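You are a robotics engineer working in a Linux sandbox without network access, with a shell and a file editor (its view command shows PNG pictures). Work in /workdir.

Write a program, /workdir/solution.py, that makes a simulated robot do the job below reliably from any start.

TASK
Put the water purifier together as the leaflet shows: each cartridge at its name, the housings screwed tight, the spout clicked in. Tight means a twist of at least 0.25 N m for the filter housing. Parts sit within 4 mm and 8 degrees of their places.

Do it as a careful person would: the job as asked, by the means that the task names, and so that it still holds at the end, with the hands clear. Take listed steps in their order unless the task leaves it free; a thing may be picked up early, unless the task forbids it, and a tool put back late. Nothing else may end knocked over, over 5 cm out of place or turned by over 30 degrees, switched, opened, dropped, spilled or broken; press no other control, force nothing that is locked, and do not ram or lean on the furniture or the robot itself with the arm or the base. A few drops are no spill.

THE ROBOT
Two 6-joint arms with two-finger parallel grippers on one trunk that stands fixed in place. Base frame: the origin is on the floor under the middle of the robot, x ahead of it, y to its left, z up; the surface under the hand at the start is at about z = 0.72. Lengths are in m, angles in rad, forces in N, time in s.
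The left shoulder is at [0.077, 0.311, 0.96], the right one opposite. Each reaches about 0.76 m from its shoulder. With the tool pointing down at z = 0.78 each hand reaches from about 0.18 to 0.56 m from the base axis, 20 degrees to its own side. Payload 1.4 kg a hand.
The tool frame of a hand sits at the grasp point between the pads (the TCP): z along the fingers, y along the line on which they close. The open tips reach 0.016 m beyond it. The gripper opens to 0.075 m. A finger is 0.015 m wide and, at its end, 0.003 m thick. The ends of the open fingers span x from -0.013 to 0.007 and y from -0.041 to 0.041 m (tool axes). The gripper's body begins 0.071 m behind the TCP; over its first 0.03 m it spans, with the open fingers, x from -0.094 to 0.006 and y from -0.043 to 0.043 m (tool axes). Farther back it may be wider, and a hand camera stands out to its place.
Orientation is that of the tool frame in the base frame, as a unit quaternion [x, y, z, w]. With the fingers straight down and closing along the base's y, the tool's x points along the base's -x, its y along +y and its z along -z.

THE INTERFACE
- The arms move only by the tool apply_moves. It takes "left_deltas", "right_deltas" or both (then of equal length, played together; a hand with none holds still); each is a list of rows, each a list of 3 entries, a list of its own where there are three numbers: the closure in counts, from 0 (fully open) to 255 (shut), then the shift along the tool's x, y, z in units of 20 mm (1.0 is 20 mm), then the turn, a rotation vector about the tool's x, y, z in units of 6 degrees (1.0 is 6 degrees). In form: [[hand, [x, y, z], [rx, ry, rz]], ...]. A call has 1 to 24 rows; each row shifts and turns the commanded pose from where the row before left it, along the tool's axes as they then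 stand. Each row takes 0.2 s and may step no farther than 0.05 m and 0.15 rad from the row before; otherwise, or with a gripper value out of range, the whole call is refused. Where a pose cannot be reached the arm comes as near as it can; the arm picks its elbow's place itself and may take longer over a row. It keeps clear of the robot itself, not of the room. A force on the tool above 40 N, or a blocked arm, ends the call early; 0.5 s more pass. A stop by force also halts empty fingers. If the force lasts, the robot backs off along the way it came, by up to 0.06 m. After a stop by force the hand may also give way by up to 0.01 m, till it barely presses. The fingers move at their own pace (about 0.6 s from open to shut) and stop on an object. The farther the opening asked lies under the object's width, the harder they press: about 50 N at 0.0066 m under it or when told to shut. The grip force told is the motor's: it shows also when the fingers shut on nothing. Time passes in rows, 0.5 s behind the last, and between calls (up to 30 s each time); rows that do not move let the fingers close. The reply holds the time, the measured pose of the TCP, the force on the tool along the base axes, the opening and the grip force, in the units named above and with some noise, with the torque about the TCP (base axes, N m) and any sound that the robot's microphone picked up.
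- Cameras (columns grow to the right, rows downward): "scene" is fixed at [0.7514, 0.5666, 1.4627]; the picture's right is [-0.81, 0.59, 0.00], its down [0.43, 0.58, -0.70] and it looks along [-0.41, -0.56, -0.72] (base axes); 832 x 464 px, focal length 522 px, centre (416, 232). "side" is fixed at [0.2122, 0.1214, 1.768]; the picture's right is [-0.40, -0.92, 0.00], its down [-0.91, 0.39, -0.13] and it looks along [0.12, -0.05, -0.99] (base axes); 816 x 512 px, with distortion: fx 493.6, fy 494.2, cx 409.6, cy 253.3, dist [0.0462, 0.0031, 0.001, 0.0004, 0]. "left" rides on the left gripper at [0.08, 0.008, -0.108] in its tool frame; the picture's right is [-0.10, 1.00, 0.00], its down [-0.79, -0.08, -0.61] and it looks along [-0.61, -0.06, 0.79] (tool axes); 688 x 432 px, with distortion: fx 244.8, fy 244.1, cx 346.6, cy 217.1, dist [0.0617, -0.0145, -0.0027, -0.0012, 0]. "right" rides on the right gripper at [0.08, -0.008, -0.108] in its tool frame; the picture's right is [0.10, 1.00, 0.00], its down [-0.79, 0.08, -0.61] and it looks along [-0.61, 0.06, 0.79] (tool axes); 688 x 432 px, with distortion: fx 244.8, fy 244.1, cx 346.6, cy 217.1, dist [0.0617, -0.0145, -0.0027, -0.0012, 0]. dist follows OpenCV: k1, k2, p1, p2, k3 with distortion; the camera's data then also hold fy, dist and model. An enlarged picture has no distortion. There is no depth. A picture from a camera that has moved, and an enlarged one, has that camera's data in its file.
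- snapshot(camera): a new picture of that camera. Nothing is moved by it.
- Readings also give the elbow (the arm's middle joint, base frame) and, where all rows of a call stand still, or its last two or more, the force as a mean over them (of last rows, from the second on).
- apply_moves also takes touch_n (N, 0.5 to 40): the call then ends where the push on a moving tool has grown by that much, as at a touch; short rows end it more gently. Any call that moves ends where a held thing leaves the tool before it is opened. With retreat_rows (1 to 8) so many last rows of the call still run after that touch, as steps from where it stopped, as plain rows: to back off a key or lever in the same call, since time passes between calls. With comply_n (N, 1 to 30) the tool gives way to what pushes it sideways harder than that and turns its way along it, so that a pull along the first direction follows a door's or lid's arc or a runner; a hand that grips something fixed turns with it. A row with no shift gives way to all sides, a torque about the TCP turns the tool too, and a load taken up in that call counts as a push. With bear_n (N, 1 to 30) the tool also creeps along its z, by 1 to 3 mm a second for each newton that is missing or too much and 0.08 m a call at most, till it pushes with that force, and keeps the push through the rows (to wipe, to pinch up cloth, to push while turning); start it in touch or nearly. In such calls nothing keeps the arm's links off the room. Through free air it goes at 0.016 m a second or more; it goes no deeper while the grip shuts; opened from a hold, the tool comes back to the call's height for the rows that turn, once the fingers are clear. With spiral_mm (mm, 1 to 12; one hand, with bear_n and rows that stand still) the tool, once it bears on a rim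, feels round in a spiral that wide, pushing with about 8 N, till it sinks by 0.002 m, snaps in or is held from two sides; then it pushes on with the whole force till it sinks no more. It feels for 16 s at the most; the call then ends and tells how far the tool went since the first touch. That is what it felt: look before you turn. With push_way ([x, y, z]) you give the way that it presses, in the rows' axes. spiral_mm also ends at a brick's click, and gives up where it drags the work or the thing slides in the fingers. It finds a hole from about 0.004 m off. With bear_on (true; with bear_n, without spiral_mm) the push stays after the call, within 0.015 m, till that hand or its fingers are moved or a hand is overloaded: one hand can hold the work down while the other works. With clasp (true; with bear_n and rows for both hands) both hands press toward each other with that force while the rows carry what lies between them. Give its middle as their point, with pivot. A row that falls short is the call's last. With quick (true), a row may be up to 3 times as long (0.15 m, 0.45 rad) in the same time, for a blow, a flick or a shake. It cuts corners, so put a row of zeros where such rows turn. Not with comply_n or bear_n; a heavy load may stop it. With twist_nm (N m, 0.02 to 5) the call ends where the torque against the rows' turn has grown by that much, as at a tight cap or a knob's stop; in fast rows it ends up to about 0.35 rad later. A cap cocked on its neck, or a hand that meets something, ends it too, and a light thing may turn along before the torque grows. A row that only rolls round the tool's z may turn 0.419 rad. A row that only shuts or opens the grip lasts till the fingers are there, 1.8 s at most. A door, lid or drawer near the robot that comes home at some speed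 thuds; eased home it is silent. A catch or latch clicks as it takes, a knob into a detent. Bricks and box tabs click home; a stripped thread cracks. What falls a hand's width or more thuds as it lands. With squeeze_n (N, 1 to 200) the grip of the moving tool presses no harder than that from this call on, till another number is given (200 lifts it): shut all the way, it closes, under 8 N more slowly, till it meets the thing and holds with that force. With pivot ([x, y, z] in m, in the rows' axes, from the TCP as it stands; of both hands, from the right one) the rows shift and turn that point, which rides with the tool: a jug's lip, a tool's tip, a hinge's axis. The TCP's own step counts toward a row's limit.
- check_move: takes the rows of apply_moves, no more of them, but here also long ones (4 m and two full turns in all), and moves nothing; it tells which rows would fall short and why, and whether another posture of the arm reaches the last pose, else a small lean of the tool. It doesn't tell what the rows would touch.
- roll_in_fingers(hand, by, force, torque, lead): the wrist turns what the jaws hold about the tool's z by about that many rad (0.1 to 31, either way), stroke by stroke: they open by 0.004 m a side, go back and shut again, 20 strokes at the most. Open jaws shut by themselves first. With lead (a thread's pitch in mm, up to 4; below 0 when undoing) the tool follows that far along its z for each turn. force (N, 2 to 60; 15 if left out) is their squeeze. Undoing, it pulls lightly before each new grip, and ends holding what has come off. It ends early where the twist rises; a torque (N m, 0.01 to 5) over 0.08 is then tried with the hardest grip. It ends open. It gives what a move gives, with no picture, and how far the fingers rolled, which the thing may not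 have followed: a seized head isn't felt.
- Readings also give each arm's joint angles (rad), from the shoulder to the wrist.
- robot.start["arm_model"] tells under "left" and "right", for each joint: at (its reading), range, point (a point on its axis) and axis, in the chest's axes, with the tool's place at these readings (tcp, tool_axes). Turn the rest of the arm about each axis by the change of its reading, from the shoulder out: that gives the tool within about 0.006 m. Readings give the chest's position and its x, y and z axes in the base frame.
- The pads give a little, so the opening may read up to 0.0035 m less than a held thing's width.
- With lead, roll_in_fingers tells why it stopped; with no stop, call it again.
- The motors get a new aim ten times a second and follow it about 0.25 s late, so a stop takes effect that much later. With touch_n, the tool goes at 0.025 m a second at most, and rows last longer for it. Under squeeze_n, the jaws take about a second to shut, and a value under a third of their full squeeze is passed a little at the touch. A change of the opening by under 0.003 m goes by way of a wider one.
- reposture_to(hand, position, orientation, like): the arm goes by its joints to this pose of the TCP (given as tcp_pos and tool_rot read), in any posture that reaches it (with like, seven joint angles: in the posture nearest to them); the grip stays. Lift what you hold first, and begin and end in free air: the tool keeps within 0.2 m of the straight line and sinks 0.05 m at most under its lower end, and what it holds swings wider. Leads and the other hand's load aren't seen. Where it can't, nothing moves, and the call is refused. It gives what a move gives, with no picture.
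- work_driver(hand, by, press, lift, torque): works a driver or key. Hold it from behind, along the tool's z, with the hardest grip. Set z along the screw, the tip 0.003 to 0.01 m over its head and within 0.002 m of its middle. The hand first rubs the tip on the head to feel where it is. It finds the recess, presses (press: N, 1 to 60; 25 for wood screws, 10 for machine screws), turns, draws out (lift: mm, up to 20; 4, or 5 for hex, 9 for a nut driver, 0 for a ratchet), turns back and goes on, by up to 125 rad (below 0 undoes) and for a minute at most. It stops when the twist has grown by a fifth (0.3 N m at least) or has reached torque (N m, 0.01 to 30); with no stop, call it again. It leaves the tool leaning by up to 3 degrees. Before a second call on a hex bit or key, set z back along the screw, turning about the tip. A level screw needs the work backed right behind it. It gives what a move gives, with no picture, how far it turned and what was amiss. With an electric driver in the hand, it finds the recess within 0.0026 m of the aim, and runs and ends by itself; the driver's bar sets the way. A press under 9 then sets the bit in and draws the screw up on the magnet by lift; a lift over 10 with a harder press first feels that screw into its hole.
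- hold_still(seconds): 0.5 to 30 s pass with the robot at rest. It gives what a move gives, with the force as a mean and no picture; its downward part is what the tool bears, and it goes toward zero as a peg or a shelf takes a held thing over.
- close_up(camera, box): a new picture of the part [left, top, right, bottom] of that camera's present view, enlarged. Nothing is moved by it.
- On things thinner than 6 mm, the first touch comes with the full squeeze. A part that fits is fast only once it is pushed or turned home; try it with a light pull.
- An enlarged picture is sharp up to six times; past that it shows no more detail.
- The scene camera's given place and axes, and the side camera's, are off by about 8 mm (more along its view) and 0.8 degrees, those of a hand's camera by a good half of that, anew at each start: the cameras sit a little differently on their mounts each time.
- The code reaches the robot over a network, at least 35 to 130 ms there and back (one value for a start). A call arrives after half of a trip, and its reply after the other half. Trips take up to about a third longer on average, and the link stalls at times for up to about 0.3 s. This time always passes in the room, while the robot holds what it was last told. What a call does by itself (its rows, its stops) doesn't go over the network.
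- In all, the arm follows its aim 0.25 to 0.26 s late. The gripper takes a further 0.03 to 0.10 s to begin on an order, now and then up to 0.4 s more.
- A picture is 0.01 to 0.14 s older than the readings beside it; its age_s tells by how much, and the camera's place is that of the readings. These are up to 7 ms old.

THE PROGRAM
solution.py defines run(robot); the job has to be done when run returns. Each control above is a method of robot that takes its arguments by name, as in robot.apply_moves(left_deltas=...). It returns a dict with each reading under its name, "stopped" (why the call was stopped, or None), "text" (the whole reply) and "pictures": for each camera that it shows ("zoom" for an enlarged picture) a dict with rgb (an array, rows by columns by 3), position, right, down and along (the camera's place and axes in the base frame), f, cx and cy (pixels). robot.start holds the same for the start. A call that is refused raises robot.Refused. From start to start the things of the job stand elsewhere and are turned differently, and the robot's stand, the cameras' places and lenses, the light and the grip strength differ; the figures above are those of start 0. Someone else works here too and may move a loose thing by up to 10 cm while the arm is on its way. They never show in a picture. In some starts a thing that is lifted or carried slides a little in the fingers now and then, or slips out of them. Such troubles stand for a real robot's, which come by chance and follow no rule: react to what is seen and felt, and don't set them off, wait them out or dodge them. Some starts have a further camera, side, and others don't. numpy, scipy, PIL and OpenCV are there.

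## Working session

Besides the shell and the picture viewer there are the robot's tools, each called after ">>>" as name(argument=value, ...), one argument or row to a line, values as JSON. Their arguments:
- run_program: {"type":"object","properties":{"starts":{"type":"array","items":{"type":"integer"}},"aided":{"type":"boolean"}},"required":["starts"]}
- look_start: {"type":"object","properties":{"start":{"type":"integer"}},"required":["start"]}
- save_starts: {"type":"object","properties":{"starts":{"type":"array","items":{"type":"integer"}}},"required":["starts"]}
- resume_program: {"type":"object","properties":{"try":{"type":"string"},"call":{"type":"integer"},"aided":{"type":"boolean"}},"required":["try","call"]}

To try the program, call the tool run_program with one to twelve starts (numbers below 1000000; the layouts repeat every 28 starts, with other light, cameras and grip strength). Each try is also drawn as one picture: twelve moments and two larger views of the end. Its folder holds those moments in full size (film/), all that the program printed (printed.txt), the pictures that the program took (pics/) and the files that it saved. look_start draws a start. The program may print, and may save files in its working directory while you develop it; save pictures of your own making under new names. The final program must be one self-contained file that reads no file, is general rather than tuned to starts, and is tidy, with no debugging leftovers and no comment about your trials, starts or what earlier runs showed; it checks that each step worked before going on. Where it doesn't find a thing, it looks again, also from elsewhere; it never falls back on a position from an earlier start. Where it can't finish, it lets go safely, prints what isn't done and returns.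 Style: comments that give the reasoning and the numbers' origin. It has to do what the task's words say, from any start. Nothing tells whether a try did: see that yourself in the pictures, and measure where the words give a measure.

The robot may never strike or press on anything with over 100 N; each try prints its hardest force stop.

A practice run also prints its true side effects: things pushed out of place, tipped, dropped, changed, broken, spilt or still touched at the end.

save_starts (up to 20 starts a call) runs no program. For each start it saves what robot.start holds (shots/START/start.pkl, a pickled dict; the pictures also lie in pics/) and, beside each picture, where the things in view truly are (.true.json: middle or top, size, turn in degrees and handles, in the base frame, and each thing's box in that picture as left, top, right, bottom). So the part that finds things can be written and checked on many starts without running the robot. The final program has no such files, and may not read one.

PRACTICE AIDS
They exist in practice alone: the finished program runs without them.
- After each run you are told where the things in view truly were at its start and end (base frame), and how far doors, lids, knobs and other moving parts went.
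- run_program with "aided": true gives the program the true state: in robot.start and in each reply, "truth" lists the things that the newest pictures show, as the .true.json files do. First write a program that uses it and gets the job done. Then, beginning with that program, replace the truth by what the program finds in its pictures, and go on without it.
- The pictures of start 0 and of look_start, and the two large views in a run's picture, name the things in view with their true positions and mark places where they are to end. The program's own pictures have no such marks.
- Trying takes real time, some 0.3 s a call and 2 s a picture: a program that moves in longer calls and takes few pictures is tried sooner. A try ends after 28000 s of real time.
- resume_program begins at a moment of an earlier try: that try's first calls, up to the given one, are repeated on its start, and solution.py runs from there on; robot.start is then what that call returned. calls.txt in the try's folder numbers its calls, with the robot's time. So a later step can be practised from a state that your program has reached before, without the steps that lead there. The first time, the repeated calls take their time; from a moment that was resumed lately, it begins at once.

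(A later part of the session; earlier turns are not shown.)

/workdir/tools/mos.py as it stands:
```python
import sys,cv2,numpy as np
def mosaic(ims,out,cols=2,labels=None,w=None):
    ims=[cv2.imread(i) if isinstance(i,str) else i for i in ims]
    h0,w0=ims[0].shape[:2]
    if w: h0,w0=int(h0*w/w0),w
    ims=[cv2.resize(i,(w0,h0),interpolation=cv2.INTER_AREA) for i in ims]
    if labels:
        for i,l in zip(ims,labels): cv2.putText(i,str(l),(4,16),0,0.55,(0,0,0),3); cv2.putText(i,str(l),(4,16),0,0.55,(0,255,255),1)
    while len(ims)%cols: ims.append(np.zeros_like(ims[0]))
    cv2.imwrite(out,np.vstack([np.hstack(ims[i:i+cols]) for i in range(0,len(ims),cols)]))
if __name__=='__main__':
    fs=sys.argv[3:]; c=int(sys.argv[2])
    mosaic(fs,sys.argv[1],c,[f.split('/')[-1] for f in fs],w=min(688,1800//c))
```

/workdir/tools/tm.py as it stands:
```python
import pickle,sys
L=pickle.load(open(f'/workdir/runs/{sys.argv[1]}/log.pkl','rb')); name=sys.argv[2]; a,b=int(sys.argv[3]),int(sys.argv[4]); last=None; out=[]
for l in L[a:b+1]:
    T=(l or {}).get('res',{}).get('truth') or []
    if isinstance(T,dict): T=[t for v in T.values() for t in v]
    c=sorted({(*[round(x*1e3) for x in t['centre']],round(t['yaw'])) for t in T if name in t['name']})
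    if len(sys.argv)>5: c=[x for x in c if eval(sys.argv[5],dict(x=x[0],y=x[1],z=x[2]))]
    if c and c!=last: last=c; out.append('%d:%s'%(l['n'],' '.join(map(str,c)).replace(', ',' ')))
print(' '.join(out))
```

```bash
cd /workdir; ls runs/031_start30 | tr '\n' ' ' | cut -c1-600; echo; python3 tools/tm.py 031_start30 spout 712 790 | head -60; cat src/80_eyes.py
```

```text
calls.txt film film.png fit_0018.jpg fit_0020.jpg fit_0023.jpg fit_0026.jpg fit_0028.jpg fit_0031.jpg fit_0050.jpg fit_0052.jpg fit_0056.jpg fit_0065.jpg fit_0066.jpg fit_0078.jpg fit_0085.jpg fit_0093.jpg fit_0096.jpg fit_0099.jpg fit_0107.jpg fit_0108.jpg fit_0113.jpg fit_0123.jpg fit_0127.jpg fit_0130.jpg fit_0133.jpg fit_0142.jpg fit_0143.jpg fit_0148.jpg fit_0157.jpg fit_0162.jpg fit_0165.jpg fit_0168.jpg fit_0175.jpg fit_0176.jpg fit_0186.jpg fit_0190.jpg fit_0196.jpg fit_0199.jpg fit_0207.jpg fit_0208.jpg fit_0214.jpg fit_0219.jpg fit_0225.jpg fit_0229.jpg fit_0236.jpg fit_0237.jpg fit_

712:(246 -1 853 -101) 721:(245 0 889 -101) 722:(275 23 891 171) 726:(283 28 872 171) 727:(283 31 872 171) 729:(284 30 872 171) 730:(284 31 872 171) 733:(284 32 873 171) 735:(284 33 873 171) 737:(284 32 873 171) 738:(284 31 873 171) 739:(283 33 873 171) 741:(284 32 873 171) 744:(286 32 878 171) 745:(286 37 880 171) 746:(286 35 879 171) 752:(286 37 880 171) 756:(283 32 870 170) 757:(285 30 879 170) 758:(283 32 873 170) 762:(284 32 873 170) 765:(285 32 875 170) 767:(285 31 875 170) 771:(284 32 869 170) 772:(284 32 860 170) 773:(284 32 855 170) 778:(284 32 879 170) 779:(276 21 891 170) 783:(277 26 877 170) 784:(276 25 877 170) 785:(278 24 880 170) 787:(277 24 880 170) 788:(278 24 880 170) 789:(277 24 880 170)
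# ---------------------------------------------------------------- seeing

class Eyes:
    """Keeps track of where the base and the parts are."""

    def __init__(self, link):
        self.link, self.chart = link, Map()
        self.arms = [Arm(link, name) for name in SIDE]
        self.lenses = {arm: View(arm, link.readings["pictures"][arm.name]) for arm in self.arms}
        self.base = Part("base", BASE)
        self.rings = [Part("seal ring", RING, RING_GRIP, "red", floors=TABLE + np.array([0.002, 0.016, BASE.top]))
                      for _ in range(3)]
        self.cartridges = [Part(name + " cartridge", CARTRIDGES[name], CARTRIDGE_GRIP, colour, (0, 90))
                           for name, colour in (("sediment", "white"), ("carbon", "black"), ("mineral", "green"))]
        self.plugs = [Part("end plug", PLUG, PLUG_GRIP, "yellow", (0, 53, 117)) for _ in range(3)]
        self.housings = [Part("housing", HOUSING, HOUSING_GRIP, "blue", (0, 90.7)) for _ in range(3)]
        self.spout = Part("spout", STORED_SPOUT, SPOUT_GRIP, "chrome")
        self.parts = self.rings + self.cartridges + self.plugs + self.housings + [self.spout]
        self.fixtures, self.vacated, self.bare, self.tours = [], [], None, 0
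        self.tried, self.shunned = [], []

    def tool(self, arm):
        return self.chart.tool(arm.side, arm.q)

    def where(self, part):
        if part.holder:
            return self.tool(part.holder) @ part.in_hand
        if part.mark:
            return part.mark.pose
        return None if part.seat is None else self.base.mark.pose @ part.seat

    def known(self, *but):
        """The things whose place is known, with their poses."""
        placed = [(part, self.where(part)) for part in [self.base] + self.parts if part not in but]
        return [(part, at) for part, at in placed if at is not None]

    def picture(self, arm, points=None):
        """An enlarged picture that takes in these points of the room, or all but the lens's rim."""
        lens = self.lenses[arm]
        size, middle = lens.size * 0.884, lens.size * [0.5, 0.442]
        if points is not None:
            pixels = lens.pixels(carry(inverse(self.tool(arm) @ self.chart.on_hand(lens)), points))
            low, high = np.clip(pixels.min(0) - 12, 0, lens.size), np.clip(pixels.max(0) + 12, 0, lens.size)
            size = lens.size * np.clip(((high - low) / lens.size).max(), 0.22, 0.884)
            middle = np.clip((low + high) / 2, size / 2, lens.size - size / 2)
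        box = [int(edge) for edge in (*(middle - size / 2), *(middle + size / 2))]
        view = View(arm, self.link.call("close_up", camera=arm.name, box=box)["pictures"]["zoom"])
        view.hide_hand(inverse(self.chart.on_hand(view)), 0.0015 if self.chart.fingers else 0.007)
        return view

    def screens(self, view, part, at):
        """What may hide a part that has this pose in the view's camera frame."""
        back, middle = inverse(self.chart.camera(view)), carry(at, part.shape.middle)
        found = []
        for where, solids, bore in (screen for other, there in self.known(part) for screen in other.shape.screens(back @ there)):
            (radius, bottom, _), top = solids[0], solids[-1][2]
            centre = carry(where, Z * (bottom + top) / 2)
            wide = math.hypot(radius, (top - bottom) / 2) / length(centre) + (part.shape.reach + 0.02) / length(middle)
            if length(unit(centre) - unit(middle)) < 1.2 * wide:
                found.append((where, solids, bore))
        return found

    def sight(self, view, part, at, spread, slip=0.008, merit=lambda fit: fit.support):
        """Fit a part near the pose where it is expected in the camera frame, or return None."""
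        shape, screens = part.shape, self.screens(view, part, at)
        pixel = shape.distance(inverse(at)[:3, 3]) / view.f

        def starts():
            yield view.vote(shape, at, 0.003, screens)
            slid = view.slide(shape, at, slip, screens)[0]
            # From coarse to fine, beginning at 4 mm, for when the part is also turned.
            rough = view.fit(shape, slid, spread, screens, np.geomspace(np.clip(0.004 / pixel, 4, 24), 4, 4))
            if rough:
                yield view.vote(shape, rough.pose, 0.002, screens)
            if not rough or best is None or best.support > 0.5:
                yield view.vote(shape, best.pose if best and best.support > 0.65 else slid, 0.006, screens)

        best = None
        for start in starts():
            fit = view.fit(shape, start, spread, screens)
            if fit and fit.count >= (20 if shape is BASE else 10) and (best is None or merit(fit) > merit(best)):
                best = fit
                if merit(fit) > shape.plain:
                    break
        return best if best and best.support > shape.plain - 0.2 else None

    def sight_mark(self, view, part, mark):
        at, spread = self.chart.expect(view, mark.pose, mark.spread + spread_of(0.03, 0.003))
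        sighting = self.sight(view, part, at, spread, min(0.02, 2 * math.sqrt(spread[3, 3] + spread[4, 4])))
        note("observe", part.name, sighting and (round(sighting.support, 2), sighting.count), view=view,
             shape=part.shape, at=sighting.pose if sighting else at, screens=self.screens(view, part, at))
        return sighting

    def observe(self, view, part):
        """Add what the view shows of a thing that lies about; if it has moved, start it afresh."""
        mark = part.mark
        sighting = self.sight_mark(view, part, mark)
        if sighting is None:
            return False
        at, spread = self.chart.expect(view, mark.pose, mark.spread)
        surprise = sighting.weighed(at, spread)[0]
        note("  surprise", round(surprise, 1), "shift", (sighting.pose[:3, 3] - at[:3, 3]) * 1e3)
        if surprise > 6:
            part.mark = resting(part.shape, mark.pose, 0.01)
        self.chart.add(view, part.mark, sighting)
        return True

    def observe_held(self, view, part, widely):
        """One picture hardly tells a part's tilt from its distance, so the fit is weighed against the
        pose in which the pads took it, unless it has clearly slid or pivoted between them."""
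        on_hand, pad = self.chart.on_hand(view), part.grip.pad
        into = both(on_hand[:3, :3].T) @ lever_effect(part.grasp[:3, 3] - pad)
        firm = into @ spread_of([0.012, 0.03, 0.02], [0.0018, 0.0015, 0.0018]) @ into.T
        loose = into @ spread_of([0.012, 0.15, 0.02], [0.005, 0.0015, 0.005]) @ into.T
        grasp, best = inverse(on_hand) @ part.grasp, None

        def merit(fit):
            return fit.support - min(0.08 if widely else 0.15, 0.006 * fit.weighed(grasp, firm)[0] ** 2)

        moves = [(0, angle) for angle in (0.12, -0.12, 0.25, -0.25)]
        if widely:
            slides = 0.012 - np.arange(0, 0.03 + 0.45 * min(part.shape.height, 0.13), 0.012)
            moves += [(slide, angle) for angle in (0, 0.3, -0.3) for slide in slides if abs(slide) > 0.006]
        slipped = [pose(about_y(angle), pad) @ shifted(part.grasp, -pad) @ pose(at=Z * slide) for slide, angle in moves]
        for guess in [part.in_hand] + slipped:
            fit = self.sight(view, part, inverse(on_hand) @ guess, 2 * firm, merit=merit)
            if fit and (best is None or merit(fit) > merit(best)):
                best, near = fit, inverse(on_hand) @ guess
            if best and merit(best) > part.shape.plain - (0.08 if widely else 0.15):
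                break
        before = part.in_hand
        if best:
            surprise, at = best.weighed(grasp, firm)
            if surprise > 4:
                at = best.weighed(near, loose)[1]
                part.grasp = on_hand @ at
            part.in_hand = on_hand @ at
        note("held", part.name, best and (round(best.support, 2), best.count, round(surprise, 1),
             difference(part.in_hand, before) * 1e3), view=view,
             shape=part.shape, at=inverse(on_hand) @ part.in_hand, screens=self.screens(view, part, inverse(on_hand) @ part.in_hand))
        return best is not None

    def look(self, arm, points, things, widely=False):
        """Take a picture of the points and bring these things up to date. Returns those seen."""
        view = self.picture(arm, points)
        seen = [part for part in things if part.holder and self.observe_held(view, part, widely)]
        seen += [part for part in things if part.mark and self.observe(view, part)]
        if view.sightings:
            self.chart.solve()
        view.forget()
        return seen


def resting(shape, at, doubt, floor_doubt=0.004):
    """A landmark for a thing that rests near this pose, the doubts (m) being how far off it may be."""
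    if shape is BASE:
        return Landmark(upright(at[0, 3], at[1, 3], TABLE, heading(at[:3, 0])),
                        spread_of([0.0005, 0.0005, 0.2], [doubt, doubt, 0.0002]))
    if stands(at):
        return Landmark(at if shape is STORED_SPOUT else pose(swing(at[:3, 2], Z) @ at[:3, :3], at[:3, 3]),
                        spread_of([0.015, 0.015, 0.2], [doubt, doubt, floor_doubt]))
    return Landmark(at, spread_of(0.1, [doubt, doubt, floor_doubt]))


def stands(at):
    return bool(at[2, 2] > 0.996)


def widened(points, margin):
    return np.vstack([points + way * margin for way in np.vstack([np.eye(3), -np.eye(3)])])


def corners(shape, at, margin=0.0):
    """Points that span a shape."""
    balls = moved_balls(at, shape.balls())
    return widened(balls[:, :3], balls[:, 3:] + margin)
```

```bash
cd /workdir; ls runs/031_start30/fit_07[2-9]*; python3 tools/mos.py view/a.png 2 runs/031_start30/fit_0725.jpg runs/031_start30/fit_0731.jpg runs/031_start30/fit_0742.jpg runs/031_start30/fit_0769.jpg; grep -n "SPOUT" src/20_shapes.py src/70_parts.py | cut -c1-220
```

```text
runs/031_start30/fit_0724.jpg
runs/031_start30/fit_0725.jpg
runs/031_start30/fit_0731.jpg
runs/031_start30/fit_0732.jpg
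runs/031_start30/fit_0736.jpg
runs/031_start30/fit_0737.jpg
runs/031_start30/fit_0742.jpg
runs/031_start30/fit_0743.jpg
runs/031_start30/fit_0750.jpg
runs/031_start30/fit_0751.jpg
runs/031_start30/fit_0754.jpg
runs/031_start30/fit_0755.jpg
runs/031_start30/fit_0760.jpg
runs/031_start30/fit_0761.jpg
runs/031_start30/fit_0766.jpg
runs/031_start30/fit_0767.jpg
runs/031_start30/fit_0769.jpg
runs/031_start30/fit_0770.jpg
runs/031_start30/fit_0781.jpg
runs/031_start30/fit_0782.jpg
runs/031_start30/fit_0790.jpg
src/20_shapes.py:376:SPOUT, STORED_SPOUT, SPOUT_FOOT = Spout(), StoredSpout(), Spout(high=0.11)
src/70_parts.py:5:RING_SEAT, CARTRIDGE_SEAT, PLUG_SEAT, SPOUT_SEAT = 0.03, 0.031, 0.1195, 0.032
src/70_parts.py:46:SPOUT_GRIP = Grip(0.008, 50, 0.075, [(0.152, DEEP, 0)], [0, 10, 20, 25, 30, 40, 50], [-90, 90])
src/70_parts.py:48:SPOUT_GRIP.fitting_costs[(SPOUT_GRIP.holds[:, 1, 0] < 0) & (SPOUT_GRIP.leans < 0.3)] = np.inf
```

View /workdir/view/a.png

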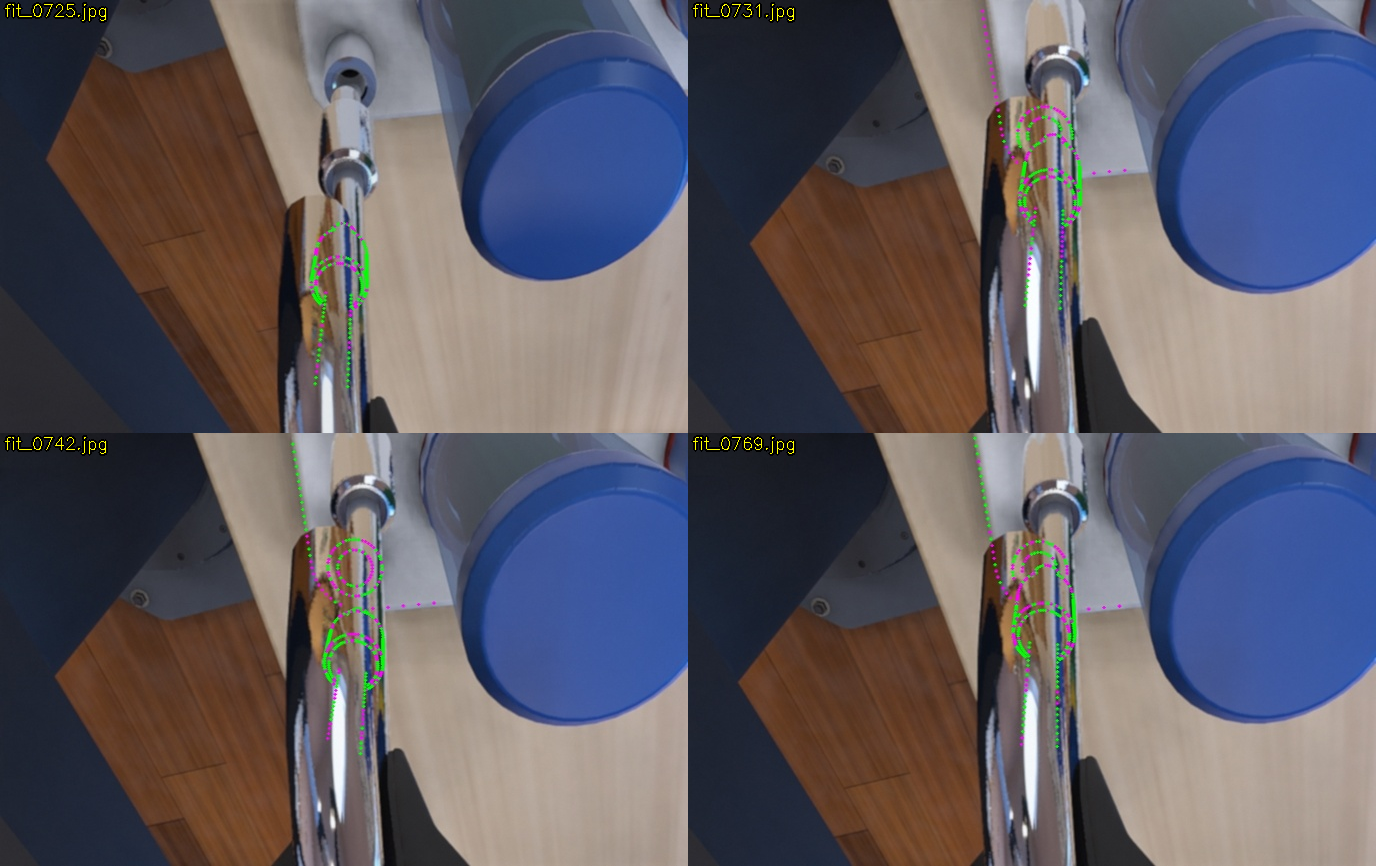

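```bash
cd /workdir; sed -n 300,388p src/20_shapes.py; cat src/70_parts.py; cat tools/off.py
```

```text
        # The far sides of the top show against the table; the near ones fade into the wall.
        long, wide = self.half_length - self.corner, self.half_width - self.corner
        points, tangents, out = circle(self.corner, 0, spacing)
        border = [(points + np.sign(out) * [long, wide, 0], tangents, out)]
        for way in (-1, 1):
            border.append(line([-long, way * self.half_width, 0], [long, way * self.half_width, 0], way * Y, spacing))
            border.append(line([way * self.half_length, -wide, 0], [way * self.half_length, wide, 0], way * X, spacing))
        for points, tangents, out in border:
            core = points - out * self.bevel + Z * (self.top - self.bevel)
            sideways, above = ((eye - core) * out).sum(1), eye[2] - self.top
            normals = unit(out * above - Z * sideways[:, None])
            parts.append(((core + self.bevel * normals, tangents, normals), self.to_wood, sideways < 0))
        return joined(parts)


class Leaflet:
    """An A3 sheet that leans back on a stand; origin in the middle of its lower edge, y to the back."""

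    sheet, radius = pose(about_x(-0.468)), 0.2

    def blocks(self, at):
        return [block(at @ self.sheet @ pose(at=Y * 0.04), 0.21, 0.04, -0.02, 0.302, 0.004)]

    def probes(self):
        """The drawings of its two rows of panels; its blank lower strip and the table beside it."""
        drawings = [[x + dx, 0, z] for x in (-0.152, -0.051, 0.051, 0.152) for dx in (-0.025, 0, 0.025)
                    for z in (0.055, 0.08, 0.19)]
        blank = [[x, 0, z] for x in (-0.235, 0.235) for z in (0.03, 0.055, 0.08)] + [
            [x, 0, z] for x in (-0.03, 0.07, 0.13, 0.17) for z in (0.022, 0.115)]
        return carry(self.sheet, drawings), np.vstack([carry(self.sheet, blank), line([-0.2, -0.02, 0], [0.2, -0.02, 0], Z, 0.04)[0]])


class Fingers:
    """Both fingers in the tool frame; y counts outwards from a finger's pad."""

    outer = np.array([[0.006, 0.002, 0.0145], [0.006, 0.007, -0.0123], [0.0061, 0.0224, -0.0488]])
    inner = np.array([[-0.0023, -0.0002, 0.0156], [-0.0122, -0.0004, 0.0069], [-0.0428, 0.0013, -0.0287]])
    end = np.array([[0.005, 0.0003, 0.0154], [0.005, 0.0013, 0.0154]])
    root = np.array([[0.006, 0.0245, -0.062], [0.006, 0.0245, -0.072], [-0.03, 0.024, -0.08], [-0.08, 0.002, -0.062]])
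    middle = np.zeros(3)

    def __init__(self, opening):
        self.opening = opening

    def distance(self, eye):
        return length(eye)

    def placed(self, points, way):
        return (points + Y * self.opening / 2) * [1, way, 1]

    def edges(self, eye, spacing):
        parts = []
        for way in (-1, 1):
            for points, normal in ((self.outer, Y * way), (self.inner, -X - Y * way), (self.end, Z)):
                points = self.placed(points, way)
                for start, end in zip(points, points[1:]):
                    dense = spacing if normal is not Z else 0.0003
                    parts.append((line(start, end, unit(normal), dense), LIGHTER, ALL))
        return joined(parts)

    def outlines(self):
        """Polygons that cover the hand as its camera sees it."""
        polygon = np.vstack([self.end, self.outer, self.root, self.inner[::-1]])
        body = np.array([[0.006, -0.05, -0.058], [0.006, 0.05, -0.058], [0.006, 0.05, -0.13], [0.006, -0.05, -0.13]])
        return [self.placed(polygon, -1), self.placed(polygon, 1), body]


BASE, LEAFLET = Base(), Leaflet()
RING = Hoop(0.02415, [(0.0277, 0, 0.005)], [0.00075], unit([-1, 1, 0]))
PLUG = Lathe([(0.005, 0, 0.011), (0.014, 0.011, 0.0142), (0.00735, 0.0142, 0.0274)], [0.0007, 0.0003, 0.0013],
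             unit([-1, -1, 2]), details=[(0.00605, 0.0274)])
HOUSING = Lathe([(0.0267, 0, 0.016), (0.0256, 0.016, 0.1158), (0.0253, 0.1158, 0.1281), (0.0221, 0.1281, 0.132)],
                [0.0002, 0, 0, 0], unit([1, 0, -1]),
                [(0.0267, 0.016), (0.0253, 0.1158), (0.0253, 0.1281), (0.0221, 0.132)])
# Its clear wall shows faintly.
HOUSING.plain = 0.78
SPOUT, STORED_SPOUT, SPOUT_FOOT = Spout(), StoredSpout(), Spout(high=0.11)


def cartridge(outline, cap=0.01794, body=0.0174, deep=0.0059, bore=0.0064):
    """Its end caps are glossy and mirror the room, so no colour step is expected at their rims."""
    marks = [(cap, 0), (cap, deep), (cap, 0.1 - deep), (cap, 0.1), (bore, 0), (bore, 0.1)]
    return Lathe([(cap, 0, deep), (body, deep, 0.1 - deep), (cap, 0.1 - deep, 0.1)], [0] * 3, outline, marks)


CARTRIDGES = {"sediment": cartridge(ANY_STEP), "carbon": cartridge(LIGHTER),
              "mineral": cartridge(unit([1, -1, 0]))}


# ---------------------------------------------------------------- the parts and how they are held

# Heights of the fitted parts' feet over the table, from fits to pictures. A housing comes to rest
# on the start of its thread and goes down 7 mm in three turns.
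RING_SEAT, CARTRIDGE_SEAT, PLUG_SEAT, SPOUT_SEAT = 0.03, 0.031, 0.1195, 0.032
THREAD_START, HOUSING_SEAT = 0.042, 0.035
TIP_CORNERS = np.array([[0.006, 0, 0.0155], [-0.0023, 0, 0.0156], [-0.0122, 0, 0.0069]])
SPINS = pose(about_z(np.radians(np.arange(0, 360, 10))))


class Grip:
    """Holds are poses of the tool in the part's frame: a height on its axis that lies at the point
    pad between the fingers, and a lean about the line on which they close.

    A lean of 10 to 25 degrees lets the camera see the foot of the part best. Leaning the other
    way, or so far that the place under the foot leaves the picture, a hold cannot fit the part.
    """

    def __init__(self, width, squeeze, stand_off, places, leans, spins=(0,), by_tips=False):
        self.width, self.squeeze, self.stand_off, self.pad = width, squeeze, stand_off, places[0][1]
        holds, leaning, costs = [], [], []
        for (height, pad, cost), lean, spin in itertools.product(places, np.radians(leans), np.radians(spins)):
            rot = hand_axes(spin, lean)
            lowest = ((TIP_CORNERS - pad) @ rot[2]).min() if by_tips else 0
            hold = pose(rot, Z * (height - lowest) - rot @ pad)
            # The gripper's body begins 0.071 m behind the TCP.
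            if by_tips or carry(inverse(hold), circle(width / 2, 0, 1)[0])[:, 2].min() > -0.062:
                holds.append(hold)
                leaning.append(lean)
                costs.append(cost)
        self.holds, self.leans, self.costs = np.array(holds), np.array(leaning), np.array(costs)
        # The camera sits at x = 0.08, z = -0.108 in the tool frame and sees slopes x / z of up to 0.04.
        under = carry(inverse(self.holds), circle(max(width / 2, 0.02), -0.02, 1)[0])
        slopes = ((under[..., 0] - 0.08) / (under[..., 2] + 0.108)).max(1)
        costs = 2 * np.maximum(0.15 - self.leans, 0) + 2.5 * np.maximum(self.leans - 0.42, 0) + 8 * np.maximum(slopes + 0.03, 0)
        self.fitting_costs = np.where((self.leans >= 0) & (self.leans < 1.1) & (slopes < 0.04), costs, np.inf)


LEANS = [-135, -120, -105, -90, -75, -60, -45, -30, -15, 0, 10, 20, 30, 40, 50, 60, 75, 90, 105, 120, 135]
# Points between the pads, in the middle of their width, from deep in the hand to near the tips.
DEEP, MIDDLE, SHALLOW, TIP = np.array([[-0.004, 0, -0.001], [-0.003, 0, 0.004], [0, 0, 0.009], [0.001, 0, 0.012]])
RING_GRIP = Grip(0.055, 45, 0.03, [(-0.001, TIP, 0), (0.0015, TIP, 0.5)], [0, 10, 20, 30, 40], by_tips=True)
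PLUG_GRIP = Grip(0.015, 20, 0.035, [(0.0185, SHALLOW, 0)], LEANS[5:-5], by_tips=True)
CARTRIDGE_GRIP = Grip(0.0346, 25, 0.055, [(0.07, MIDDLE, 0), (0.05, MIDDLE, 0.1), (0.05, SHALLOW, 0.4)], LEANS[1:-1])
HOUSING_GRIP = Grip(0.0512, 45, 0.065, [(0.108, DEEP, 0), (0.075, DEEP, 0.15), (0.066, SHALLOW, 0.4)], LEANS)
SPOUT_GRIP = Grip(0.008, 50, 0.075, [(0.152, DEEP, 0)], [0, 10, 20, 25, 30, 40, 50], [-90, 90])
# From the arch's side, the spout's own tail hides its foot unless the hand leans by 20 degrees.
SPOUT_GRIP.fitting_costs[(SPOUT_GRIP.holds[:, 1, 0] < 0) & (SPOUT_GRIP.leans < 0.3)] = np.inf


class Part:
    """A part lies about (mark), has been fitted (seat, a pose on the base), or is in a hand (holder,
    hold): it came from origin, the pads took it in the pose grasp, and it was last seen at in_hand.

    tilts are those of its axis (degrees) at which it can rest, floors the heights it may rest on.
    """

    def __init__(self, name, shape, grip=None, colour=None, tilts=(0,), floors=(TABLE + 0.004,)):
        self.name, self.shape, self.grip, self.colour, self.tilts, self.floors = name, shape, grip, colour, tilts, floors
        self.mark = self.holder = self.hold = self.in_hand = self.grasp = self.origin = self.seat = None
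        self.turns, self.trim, self.tight = 0.0, 0.0, False

    def carried_balls(self):
        """In the tool frame. A housing is heavy and smooth, so it gets room to slide down in the fingers."""
        balls = self.shape.balls()
        return moved_balls(self.in_hand, np.vstack([balls, balls[0] - [0, 0, 0.03, 0]]) if self.shape is HOUSING else balls)

    def stances(self, yaws):
        """Its poses at rest around the origin, with this many headings of a tilted axis."""
        return [self.shape.stance(math.radians(tilt), yaw, floor) for tilt in self.tilts for floor in self.floors
                for yaw in np.arange(yaws if tilt % 180 else 1) * 2 * math.pi / yaws]

    def rivals(self, at):
        """The poses that colour alone cannot tell from this one."""
        middle = carry(at, self.shape.middle)
        if isinstance(self.shape, Spout):
            return list(about_axis(at[:3, 3], at, np.radians(np.arange(0, 360, 15))))
        if self.shape is PLUG:
            return [shifted(stance, middle * [1, 1, 0]) for stance in self.stances(12)]
        if self.shape is RING and middle[2] > TABLE + 0.024:
            # On a neck it may be wedged (by up to 8 degrees) or hang from the rim (16).
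            return [upright(*middle[:2], TABLE + BASE.top)] + [
                shifted(RING.stance(tilt, yaw, TABLE + BASE.top), middle * [1, 1, 0])
                for tilt in np.radians([8, 16]) for yaw in np.arange(8) * math.pi / 4]
        if abs(at[2, 2]) > 0.5:
            return [at]
        turns = np.add.outer([0, math.pi] if self.shape is HOUSING else [0], [-0.13, 0, 0.13]).ravel()
        return list(about_axis(middle, at, turns))


def ease(q, gap):
    """Cost of a posture from its room to the joint limits and to other things (m), a bent wrist, and
    an arm that is stretched out or across the chest, where it is hard to move by a millimetre."""
    room = leeway(q)
    costs = (0.03 / np.maximum(room - 0.04, 1e-3) + 0.004 / (np.abs(gap) + 0.002)
             + 0.25 * (q[..., 4] - math.pi / 2) ** 2 + 0.03 * q[..., 5] ** 2
             + 10 * np.maximum(1.1 - q[..., 2], 0) ** 3 + 3 * np.maximum(q[..., 0] - 0.9, 0) ** 2)
    return np.where((room > 0.07) & (gap > 0), costs, np.inf)
import sys,glob,pickle,os,numpy as np,cv2,types,importlib.util
sys.path.insert(0,'/workdir/tools')
from mos import mosaic
from truth import things
_src=''.join(open(f).read() for f in sorted(glob.glob('/workdir/src/*.py')))+open('/workdir/tools/harness.py').read()
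_f='/workdir/view/sol_%s.py'%os.path.basename(sys.argv[0]).replace('.py','').replace('-','x'); open(_f,'w').write(_src); exec(compile(_src,_f,'exec'),globals())
def getlog(run): return pickle.load(open(f'/workdir/runs/{run}/log.pkl','rb'))
def state_at(run,n):
    return next(l['res'] for l in getlog(run)[n::-1] if l and 'time_s' in l.get('res',{}))
def offline(run,name):
    r=types.SimpleNamespace(start=None,log=[]); J=restore(f'/workdir/runs/{run}/ck_{name}.pkl',r)
    n=int([l for l in open(f'/workdir/runs/{run}/notes.txt') if 'CHECKPOINT '+name+' ' in l][0].split()[0]); J.link.readings=state_at(run,n); return J
def zooms(run):
    "call number -> picture dict"
    L=getlog(run); E=[l for l in L if l and l['name']=='close_up' and 'res' in l]
    fs=sorted(glob.glob(f'/workdir/runs/{run}/pics/*_zoom.png'),key=lambda f:int(f.split('/')[-1].split('_')[0]))[-len(E):]
    return {e['n']:(e,f) for e,f in zip(E,fs)}
class FakeArm:
    def __init__(s,st,h): s.side=SIDE[h]; s.name=h; s.link=s; s.readings=st
    reading=Arm.reading; q=Arm.q; opening=Arm.opening
def oldview(run,n,J=None,_c={}):
    if run not in _c: _c[run]=zooms(run),getlog(run)
    e,f=_c[run][0][n]; c=dict(e['res']['pictures']['zoom']); c['rgb']=cv2.imread(f)[...,::-1].copy()
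    st=next(l['res'] for l in _c[run][1][n::-1] if l and 'time_s' in l.get('res',{}))
    v=View(FakeArm(st,e['args']['camera']),c); v.hide_hand(inverse(J.chart.on_hand(v) if J else v.mount),.0015 if J else .007); return v
def draw(v,items,sc=1):
    im=cv2.resize(v.rgb[...,::-1].copy(),None,fx=sc,fy=sc,interpolation=cv2.INTER_CUBIC).copy()
    for shape,at,*bl in items:
        own,px,ac,st=v.outline(shape,at,bl[0] if bl else ())
        if len(px)==0: continue
        off,ok=v.find_edges(px,ac,st,2); ok&=abs(off)<1.2
        for p,k in zip((px+.5)*sc-.5,ok): cv2.circle(im,tuple((p*8).round().astype(int).tolist()),8,(0,255,0) if k else (255,0,255),-1,cv2.LINE_AA,3)
    return im
def crop(v,items,at,r,size=400):
    u=v.pixels(at); k=r*v.f/at[2]; sc=int(np.clip(round(size/2/k),1,6)); im=draw(v,items,sc)
    return cv2.resize(cv2.getRectSubPix(im,(int(2*k*sc),)*2,tuple(map(float,(u+.5)*sc))),(size,size),interpolation=cv2.INTER_AREA)
```

```bash
cd /workdir; grep -h "held spout" runs/031_start*/notes.txt runs/030_start*/notes.txt | awk '{print $4}' | tr -d '(' | sort | uniq -c | tr '\n' ';'; echo; for r in runs/031_start*; do echo $r $(grep "PLAN spout" $r/notes.txt | awk '{print $5,$6,$7}' | tr '\n' '|') ; grep "held spout" $r/notes.txt | awk '{printf "%s/%s/%s ", $4,$5,$6}' | tr -d '(' | cut -c1-250; echo; done
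```

```text
      1 0.56;      2 0.58;      2 0.59;      1 0.61;      1 0.62;      3 0.63;      3 0.65;      5 0.66;      8 0.67;     10 0.68;     10 0.69;      8 0.7;      5 0.71;      5 0.72;      9 0.73;      4 0.74;      1 0.75;      4 0.76;      6 0.77;      6 0.78;     10 0.79;     14 0.8;     11 0.81;     12 0.82;     11 0.83;      7 0.84;      5 0.85;      3 0.86;      1 0.87;
runs/031_start28 right 25 False|left 20 True|
0.82/213/2.5 0.84/222/2 0.84/223/2.6 0.85/230/2.6 0.86/234/2.6 0.82/219/2.5 0.83/221/2.5 0.84/224/2.6 0.84/222/2.7 

runs/031_start29 right 20 True|
0.77/193/1.5 0.83/201/1.7 0.79/188/1.9 0.77/187/1.7 0.78/186/1.5 0.79/191/1.7 0.82/190/2.4 0.73/181/2.3 

runs/031_start30 right 20 False|left 20 True|left 20 True|left 20 True|left 20 False|left 20 False|
0.79/209/2.8 0.82/209/2.4 0.67/180/11.3 0.59/163/1 0.56/157/0.9 0.63/176/4.2 0.58/166/1.5 0.62/181/4 0.59/166/4 0.58/162/0.7 0.61/171/0.6 0.73/149/11.9 0.66/173/3 0.69/183/4.7 0.72/191/1.1 0.7/184/1.3 0.69/183/0.9 0.69/183/2 0.67/178/2.4 0.7/183/3.6 

runs/031_start31

runs/031_start32 right 20 True|
0.67/175/1.4 0.68/172/2.1 

runs/031_start33 right 20 False|left 10 True|
0.83/218/1.6 0.8/205/1.5 0.79/201/1.3 0.8/209/2.4 0.87/226/1.7 0.8/208/2.2 0.83/234/2 0.85/230/2.3 0.83/223/2.4 

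runs/031_start34 right 20 True|
0.78/196/0.4 0.76/185/0.7 0.8/199/1.1 0.78/193/1.3 

runs/031_start36 right 20 True|
0.77/202/1.8 0.78/194/1.5 0.8/201/1.6 

runs/031_start37 right 20 False|right 10 True|
0.81/211/2.8 0.81/206/2.8 0.81/224/3.2 0.84/224/2.7 0.81/215/2.7 0.81/214/2.5 0.8/213/2.6 

runs/031_start38

runs/031_start39 right 20 True|
0.78/207/0.7 0.79/201/1.2 0.82/208/1.6 0.82/209/1.5 0.85/218/1.8 0.82/211/1.7 

runs/031_start41
```

```bash
cd /workdir; sed -n 1,262p src/20_shapes.py
```

```text
# ---------------------------------------------------------------- shapes
# A shape lists the edges that an eye sees of it: points, tangents, outward normals, and the step
# in log RGB that is expected across the edge on the way out (zero: any step will do). Sizes were
# measured by fitting these models to enlarged pictures.

LIGHTER = unit([1, 1, 1])
ANY_STEP = np.zeros(3)
# Edge points lie four pixels apart; a view is close if that is less than this (m).
CLOSE = 0.0012


def circle(radius, height, spacing, centre=(0, 0)):
    count = int(np.clip(2 * math.pi * radius / spacing, 10, 72))
    angle = (np.arange(count) + 0.5) * 2 * math.pi / count
    out = np.stack([np.cos(angle), np.sin(angle), 0 * angle], 1)
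    return np.array([*centre, height]) + radius * out, cross(Z, out), out


def line(start, end, normal, spacing):
    start, end = np.asarray(start, float), np.asarray(end, float)
    count = int(np.clip(length(end - start) / spacing, 1, 40))
    points = start + np.outer((np.arange(count) + 0.5) / count, end - start)
    return points, np.tile(unit(end - start), (count, 1)), np.tile(normal, (count, 1))


def joined(parts):
    """parts: (points, tangents, normals), colour step, and which of the points count."""
    rows = [np.hstack([*edge, np.tile(step, (len(edge[0]), 1))])[keep] for edge, step, keep in parts]
    return np.split(np.vstack(rows), 4, axis=1)


ALL = slice(None)


def pierces(eye, points, solids, near, far, bore=0.0):
    """Whether the sight lines meet a tube (radius, bottom, top) on the z axis, between the shares
    near and far of the way to the points."""
    ray = points - eye
    rise = np.where(np.abs(ray[:, 2]) < 1e-9, 1e-9, ray[:, 2])
    closest = -(ray[:, :2] @ eye[:2]) / ((ray[:, :2] ** 2).sum(1) + 1e-12)

    def off_axis(share):
        return np.hypot(*(eye[:2] + share[:, None] * ray[:, :2]).T)

    hit = np.zeros(len(points), bool)
    for radius, bottom, top in solids:
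        a, b = (bottom - eye[2]) / rise, (top - eye[2]) / rise
        first, last = np.maximum(np.minimum(a, b), near), np.minimum(np.maximum(a, b), far)
        meets = (first < last) & (off_axis(np.clip(closest, first, last)) < radius)
        hit |= meets & (np.maximum(off_axis(first), off_axis(last)) > bore) if bore else meets
    return hit


def flanks(eye, radius, bottom, top, spacing):
    """The two straight lines in the outline of a cylinder."""
    away = math.hypot(eye[0], eye[1])
    outs = [about_z(heading(eye) + way * math.acos(radius / away))[:, 0] for way in (-1, 1) if away > radius]
    return [line(out * radius + Z * bottom, out * radius + Z * top, out, spacing) for out in outs]


def rim(eye, spacing, radius, height, chamfer, up, outward=1):
    """A cylinder's rim, and the part of it over which the sight line grazes."""
    points, tangents, out = circle(radius, height, spacing)
    out = out * outward
    sideways, endways = ((eye - points) * out).sum(1), (eye[2] - height) * up
    normals = unit(out * abs(endways) + Z * up * np.abs(sideways)[:, None])
    steep = (np.abs(sideways) < abs(endways))[:, None]
    return (points - chamfer * np.where(steep, Z * up, out), tangents, normals), sideways * endways < 0


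def block(frame, half_x, half_y, bottom, top, radius=0.0):
    """An obstacle: a prism on the frame's z axis over an oblong that is widened by the radius."""
    return frame, (half_x, half_y, bottom, top, radius)


class Lathe:
    """A stack of cylinders (radius, bottom, top) with chamfered rims; z = 0 is its foot.

    outline is the colour step across its outline; marks are circles (radius, height) drawn on it,
    details those that show only in a close view. plain is the share of its edge points at which a
    good fit finds an edge.
    """

    bore, plain = 0.0, 0.85

    def __init__(self, solids, chamfers, outline, marks=(), details=()):
        self.solids, self.chamfers, self.outline, self.marks, self.details = solids, chamfers, outline, marks, details
        self.radius, self.height = max(solid[0] for solid in solids), solids[-1][2]
        self.middle, self.reach = Z * self.height / 2, math.hypot(self.radius, self.height / 2)

    def blocks(self, at):
        return [block(at, 0, 0, bottom, top, radius) for radius, bottom, top in self.solids]

    def distance(self, eye):
        return length(eye - self.middle)

    def screens(self, at):
        """What hides other things in a picture."""
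        return [(at, self.solids, self.bore)]

    def balls(self):
        inset = min(0.6 * self.radius, self.height / 2)
        heights = np.linspace(inset, self.height - inset, math.ceil(self.height / self.radius))
        return np.array([[0, 0, z, self.radius] for z in heights])

    def stance(self, tilt, yaw, floor):
        """Its pose at rest on a floor, with the axis tilted towards the heading yaw and the middle over the origin."""
        rot = about_z(yaw) @ about_y(tilt)
        lowest = min(z * math.cos(tilt) - radius * math.sin(tilt) for radius, *ends in self.solids for z in ends)
        return pose(rot, Z * (floor - lowest) - rot @ self.middle * [1, 1, 0])

    def probes(self):
        """Points well inside it, and points just outside."""
        inside, outside = [], [[-0.012 * Z, (self.height + 0.012) * Z]]
        for z in np.linspace(0.005, self.height - 0.005, 4):
            radius = next(radius for radius, bottom, top in self.solids if z <= top)
            inside.append(circle(0.6 * radius, z, 1)[0][::3])
            outside.append(circle(radius + 0.011, z, 1)[0][::2])
        return np.vstack(inside), np.vstack(outside)

    def edges(self, eye, spacing):
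        parts = []
        for (radius, bottom, top), chamfer in zip(self.solids, self.chamfers):
            found = [rim(eye, spacing, radius, height, chamfer, up) for height, up in ((bottom, -1), (top, 1))
                     if (radius, height) not in self.marks]
            if top - bottom > 0.005:
                found += [(edge, True) for edge in flanks(eye, radius, bottom + 0.001, top - 0.001, spacing)]
            for edge, grazed in found:
                clear = ~pierces(eye, edge[0] + 0.0012 * edge[2], self.solids, 0, 9)
                parts.append((edge, self.outline, grazed & clear))
        for radius, height in [*self.marks, *self.details * (spacing < CLOSE)]:
            edge = circle(radius, height, spacing)
            off = 0.0003 * edge[2] + Z * 0.0003 * np.sign(height - self.middle[2])
            parts.append((edge, ANY_STEP, ~pierces(eye, edge[0] + off, self.solids, 0, 1)))
        return joined(parts)


class Hoop(Lathe):
    """A seal ring: its bore is part of its outline."""

    def __init__(self, bore, *arguments):
        super().__init__(*arguments)
        self.bore = bore

    def balls(self):
        return np.column_stack([circle(self.bore - 0.003, self.height / 2, 1)[0], [0.008] * 10])

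    def probes(self):
        return (circle((self.bore + self.radius) / 2, self.height / 2, 0.01)[0],
                np.vstack([circle(radius, self.height / 2, 1)[0] for radius in (0.012, 0.04)]))

    def edges(self, eye, spacing):
        rims = [rim(eye, spacing, radius, height, self.chamfers[0], up, outward)
                for radius, outward in ((self.radius, 1), (self.bore, -1))
                for height, up in ((0, -1), (self.height, 1))]
        return joined([(edge, self.outline, grazed) for edge, grazed in rims])


class Spout(Lathe):
    """Stem and sleeve on the z axis, and a tube that arches over towards -y. Only its edges
    between the heights low and high are fitted."""

    tube, arch, shank, tail, plain = 0.004, 0.028, 0.169, 0.012, 0.75

    def __init__(self, low=-1.0, high=1.0):
        super().__init__([(0.005, 0, 0.018), (0.009, 0.018, 0.048)], [0.0005, 0.0015], ANY_STEP)
        self.height, self.middle, self.reach = self.shank + self.arch + self.tube, Z * 0.12, 0.12
        self.low, self.high = low, high

    def blocks(self, at):
        return super().blocks(at) + [
            block(at, 0, 0, 0, self.shank, self.tube),
            block(at @ pose(at=-Y * self.arch), 0, self.arch, self.shank - self.tail, self.height, self.tube)]

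    def balls(self):
        points = np.vstack([np.outer(np.arange(0.005, 0.05, 0.012), Z), next(self.centre_line(0.012))])
        return np.column_stack([points, [self.radius] * len(points)])

    def probes(self):
        shank = np.outer(np.arange(0.03, self.shank, 0.012), Z)
        return shank, np.vstack([circle(0.016, z, 1)[0][::2] for z in shank[::2, 2]])

    def centre_line(self, spacing):
        """Points and tangents of the tube."""
        angle = np.arange(0, math.pi, max(spacing, 0.002) / self.arch)
        out = np.stack([0 * angle, np.cos(angle), np.sin(angle)], 1)
        top, end = Z * self.shank, Z * self.shank - Y * 2 * self.arch
        pieces = [line(Z * (self.solids[-1][2] + 0.004), top, X, spacing)[:2],
                  (top + self.arch * (out - Y), cross(X, out)), line(end, end - Z * self.tail, X, spacing)[:2]]
        return map(np.vstack, zip(*pieces))

    def edges(self, eye, spacing):
        points, tangents = self.centre_line(spacing)
        sight = eye - points
        out = unit(cross(tangents, sight))
        # Where the tube runs along the line of sight it has no clear outline.
        across = np.abs((unit(sight) * tangents).sum(1)) < 0.97
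        tube = joined([((points + way * self.tube * out, tangents, way * out), ANY_STEP, across) for way in (-1, 1)])
        # The chamfer on top of the sleeve is its plainest feature.
        radius, _, top = self.solids[-1]
        collar = joined([(circle(radius - inset, top - 0.0015 + inset, spacing * 0.6), ANY_STEP, ALL) for inset in (0, 0.0015)])
        columns = [np.vstack(three) for three in zip(super().edges(eye, spacing), collar, tube)]
        points, to_tail = columns[0], Y * 2 * self.arch
        keep = (points[:, 2] > self.low) & (points[:, 2] < self.high)
        keep &= ~pierces(eye, points, [(self.tube + 0.0005, top + 0.004, self.shank)], 0, 0.96)
        keep &= ~pierces(eye + to_tail, points + to_tail, [(self.tube + 0.001, self.shank - self.tail - 0.003, self.shank + 0.01)], 0, 0.8)
        return [column[keep] for column in columns]


class StoredSpout(Spout):
    """The spout as it comes: its stem in a square block, sagging towards the arch."""

    half_width, deep, sag = 0.02, 0.019, 0.023

    def __init__(self):
        super().__init__(low=0.02)

    def stance(self, tilt, yaw, floor):
        return upright(0, 0, TABLE + 0.013, yaw) @ pose(about_x(self.sag))

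    def blocks(self, at):
        return super().blocks(at) + [block(at, self.half_width, self.half_width, -0.005, self.deep)]

    def edges(self, eye, spacing):
        sides = []
        for rot in about_x(-self.sag) @ about_z(np.arange(4) * math.pi / 2):
            ends = [rot @ [self.half_width, way * 0.9 * self.half_width, self.deep] for way in (-1, 1)]
            edge = line(*ends, rot[:, 0], spacing * 0.6)
            sides.append((edge, ANY_STEP, ~pierces(eye, edge[0], self.solids + [(self.tube, 0, self.shank)], 0, 1)))
        return [np.vstack(pair) for pair in zip(super().edges(eye, spacing), joined(sides))]


class Base:
    """Origin in the middle of the footprint, x towards the spout's socket, the labels at -y."""

    half_length, half_width, corner, bevel, top = 0.1397, 0.0547, 0.0186, 0.0029, 0.03
    necks = [(-0.098, 0.008), (-0.014, 0.008), (0.07, 0.008)]
    neck_radius, neck_bore, neck_chamfer, neck_top, neck_floor = 0.02352, 0.01935, 0.001, 0.044, 0.0311
    peg_radius, peg_top = 0.005, 0.05
    socket, socket_radius, socket_bore, socket_top = (0.1219, 0.032), 0.0095, 0.00607, 0.0499
    squares, square_half = [(-0.04495, -0.03995), (0.03905, -0.03995)], (0.0052, 0.00683)
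    middle, reach, plain = Z * top, 0.15, 0.85
    to_wood = unit([0.5, -0.1, -0.85])

    def distance(self, eye):
        return 1.4 * abs(eye[2] - self.top)

    def screens(self, at):
        posts = [(centre, self.neck_radius, self.neck_top) for centre in self.necks]
        posts.append((self.socket, self.socket_radius, self.socket_top))
        return [(at @ upright(*centre, 0), [(radius, self.top, top)], 0) for centre, radius, top in posts]

    def blocks(self, at):
        slab = block(at, self.half_length - self.corner, self.half_width - self.corner, 0, self.top, self.corner)
        return [slab] + [block(where, 0, 0, low, high, radius) for where, [(radius, low, high)], _ in self.screens(at)]

    def probes(self):
        """Points on its top just inside the border, and just outside."""
        def border(margin):
            long, wide = self.half_length + margin, self.half_width + margin
            return np.array([[x, y, self.top] for way in (-1, 1) for x, y in (
                *((share * long, way * wide) for share in (-0.8, -0.4, 0, 0.4, 0.8)),
```

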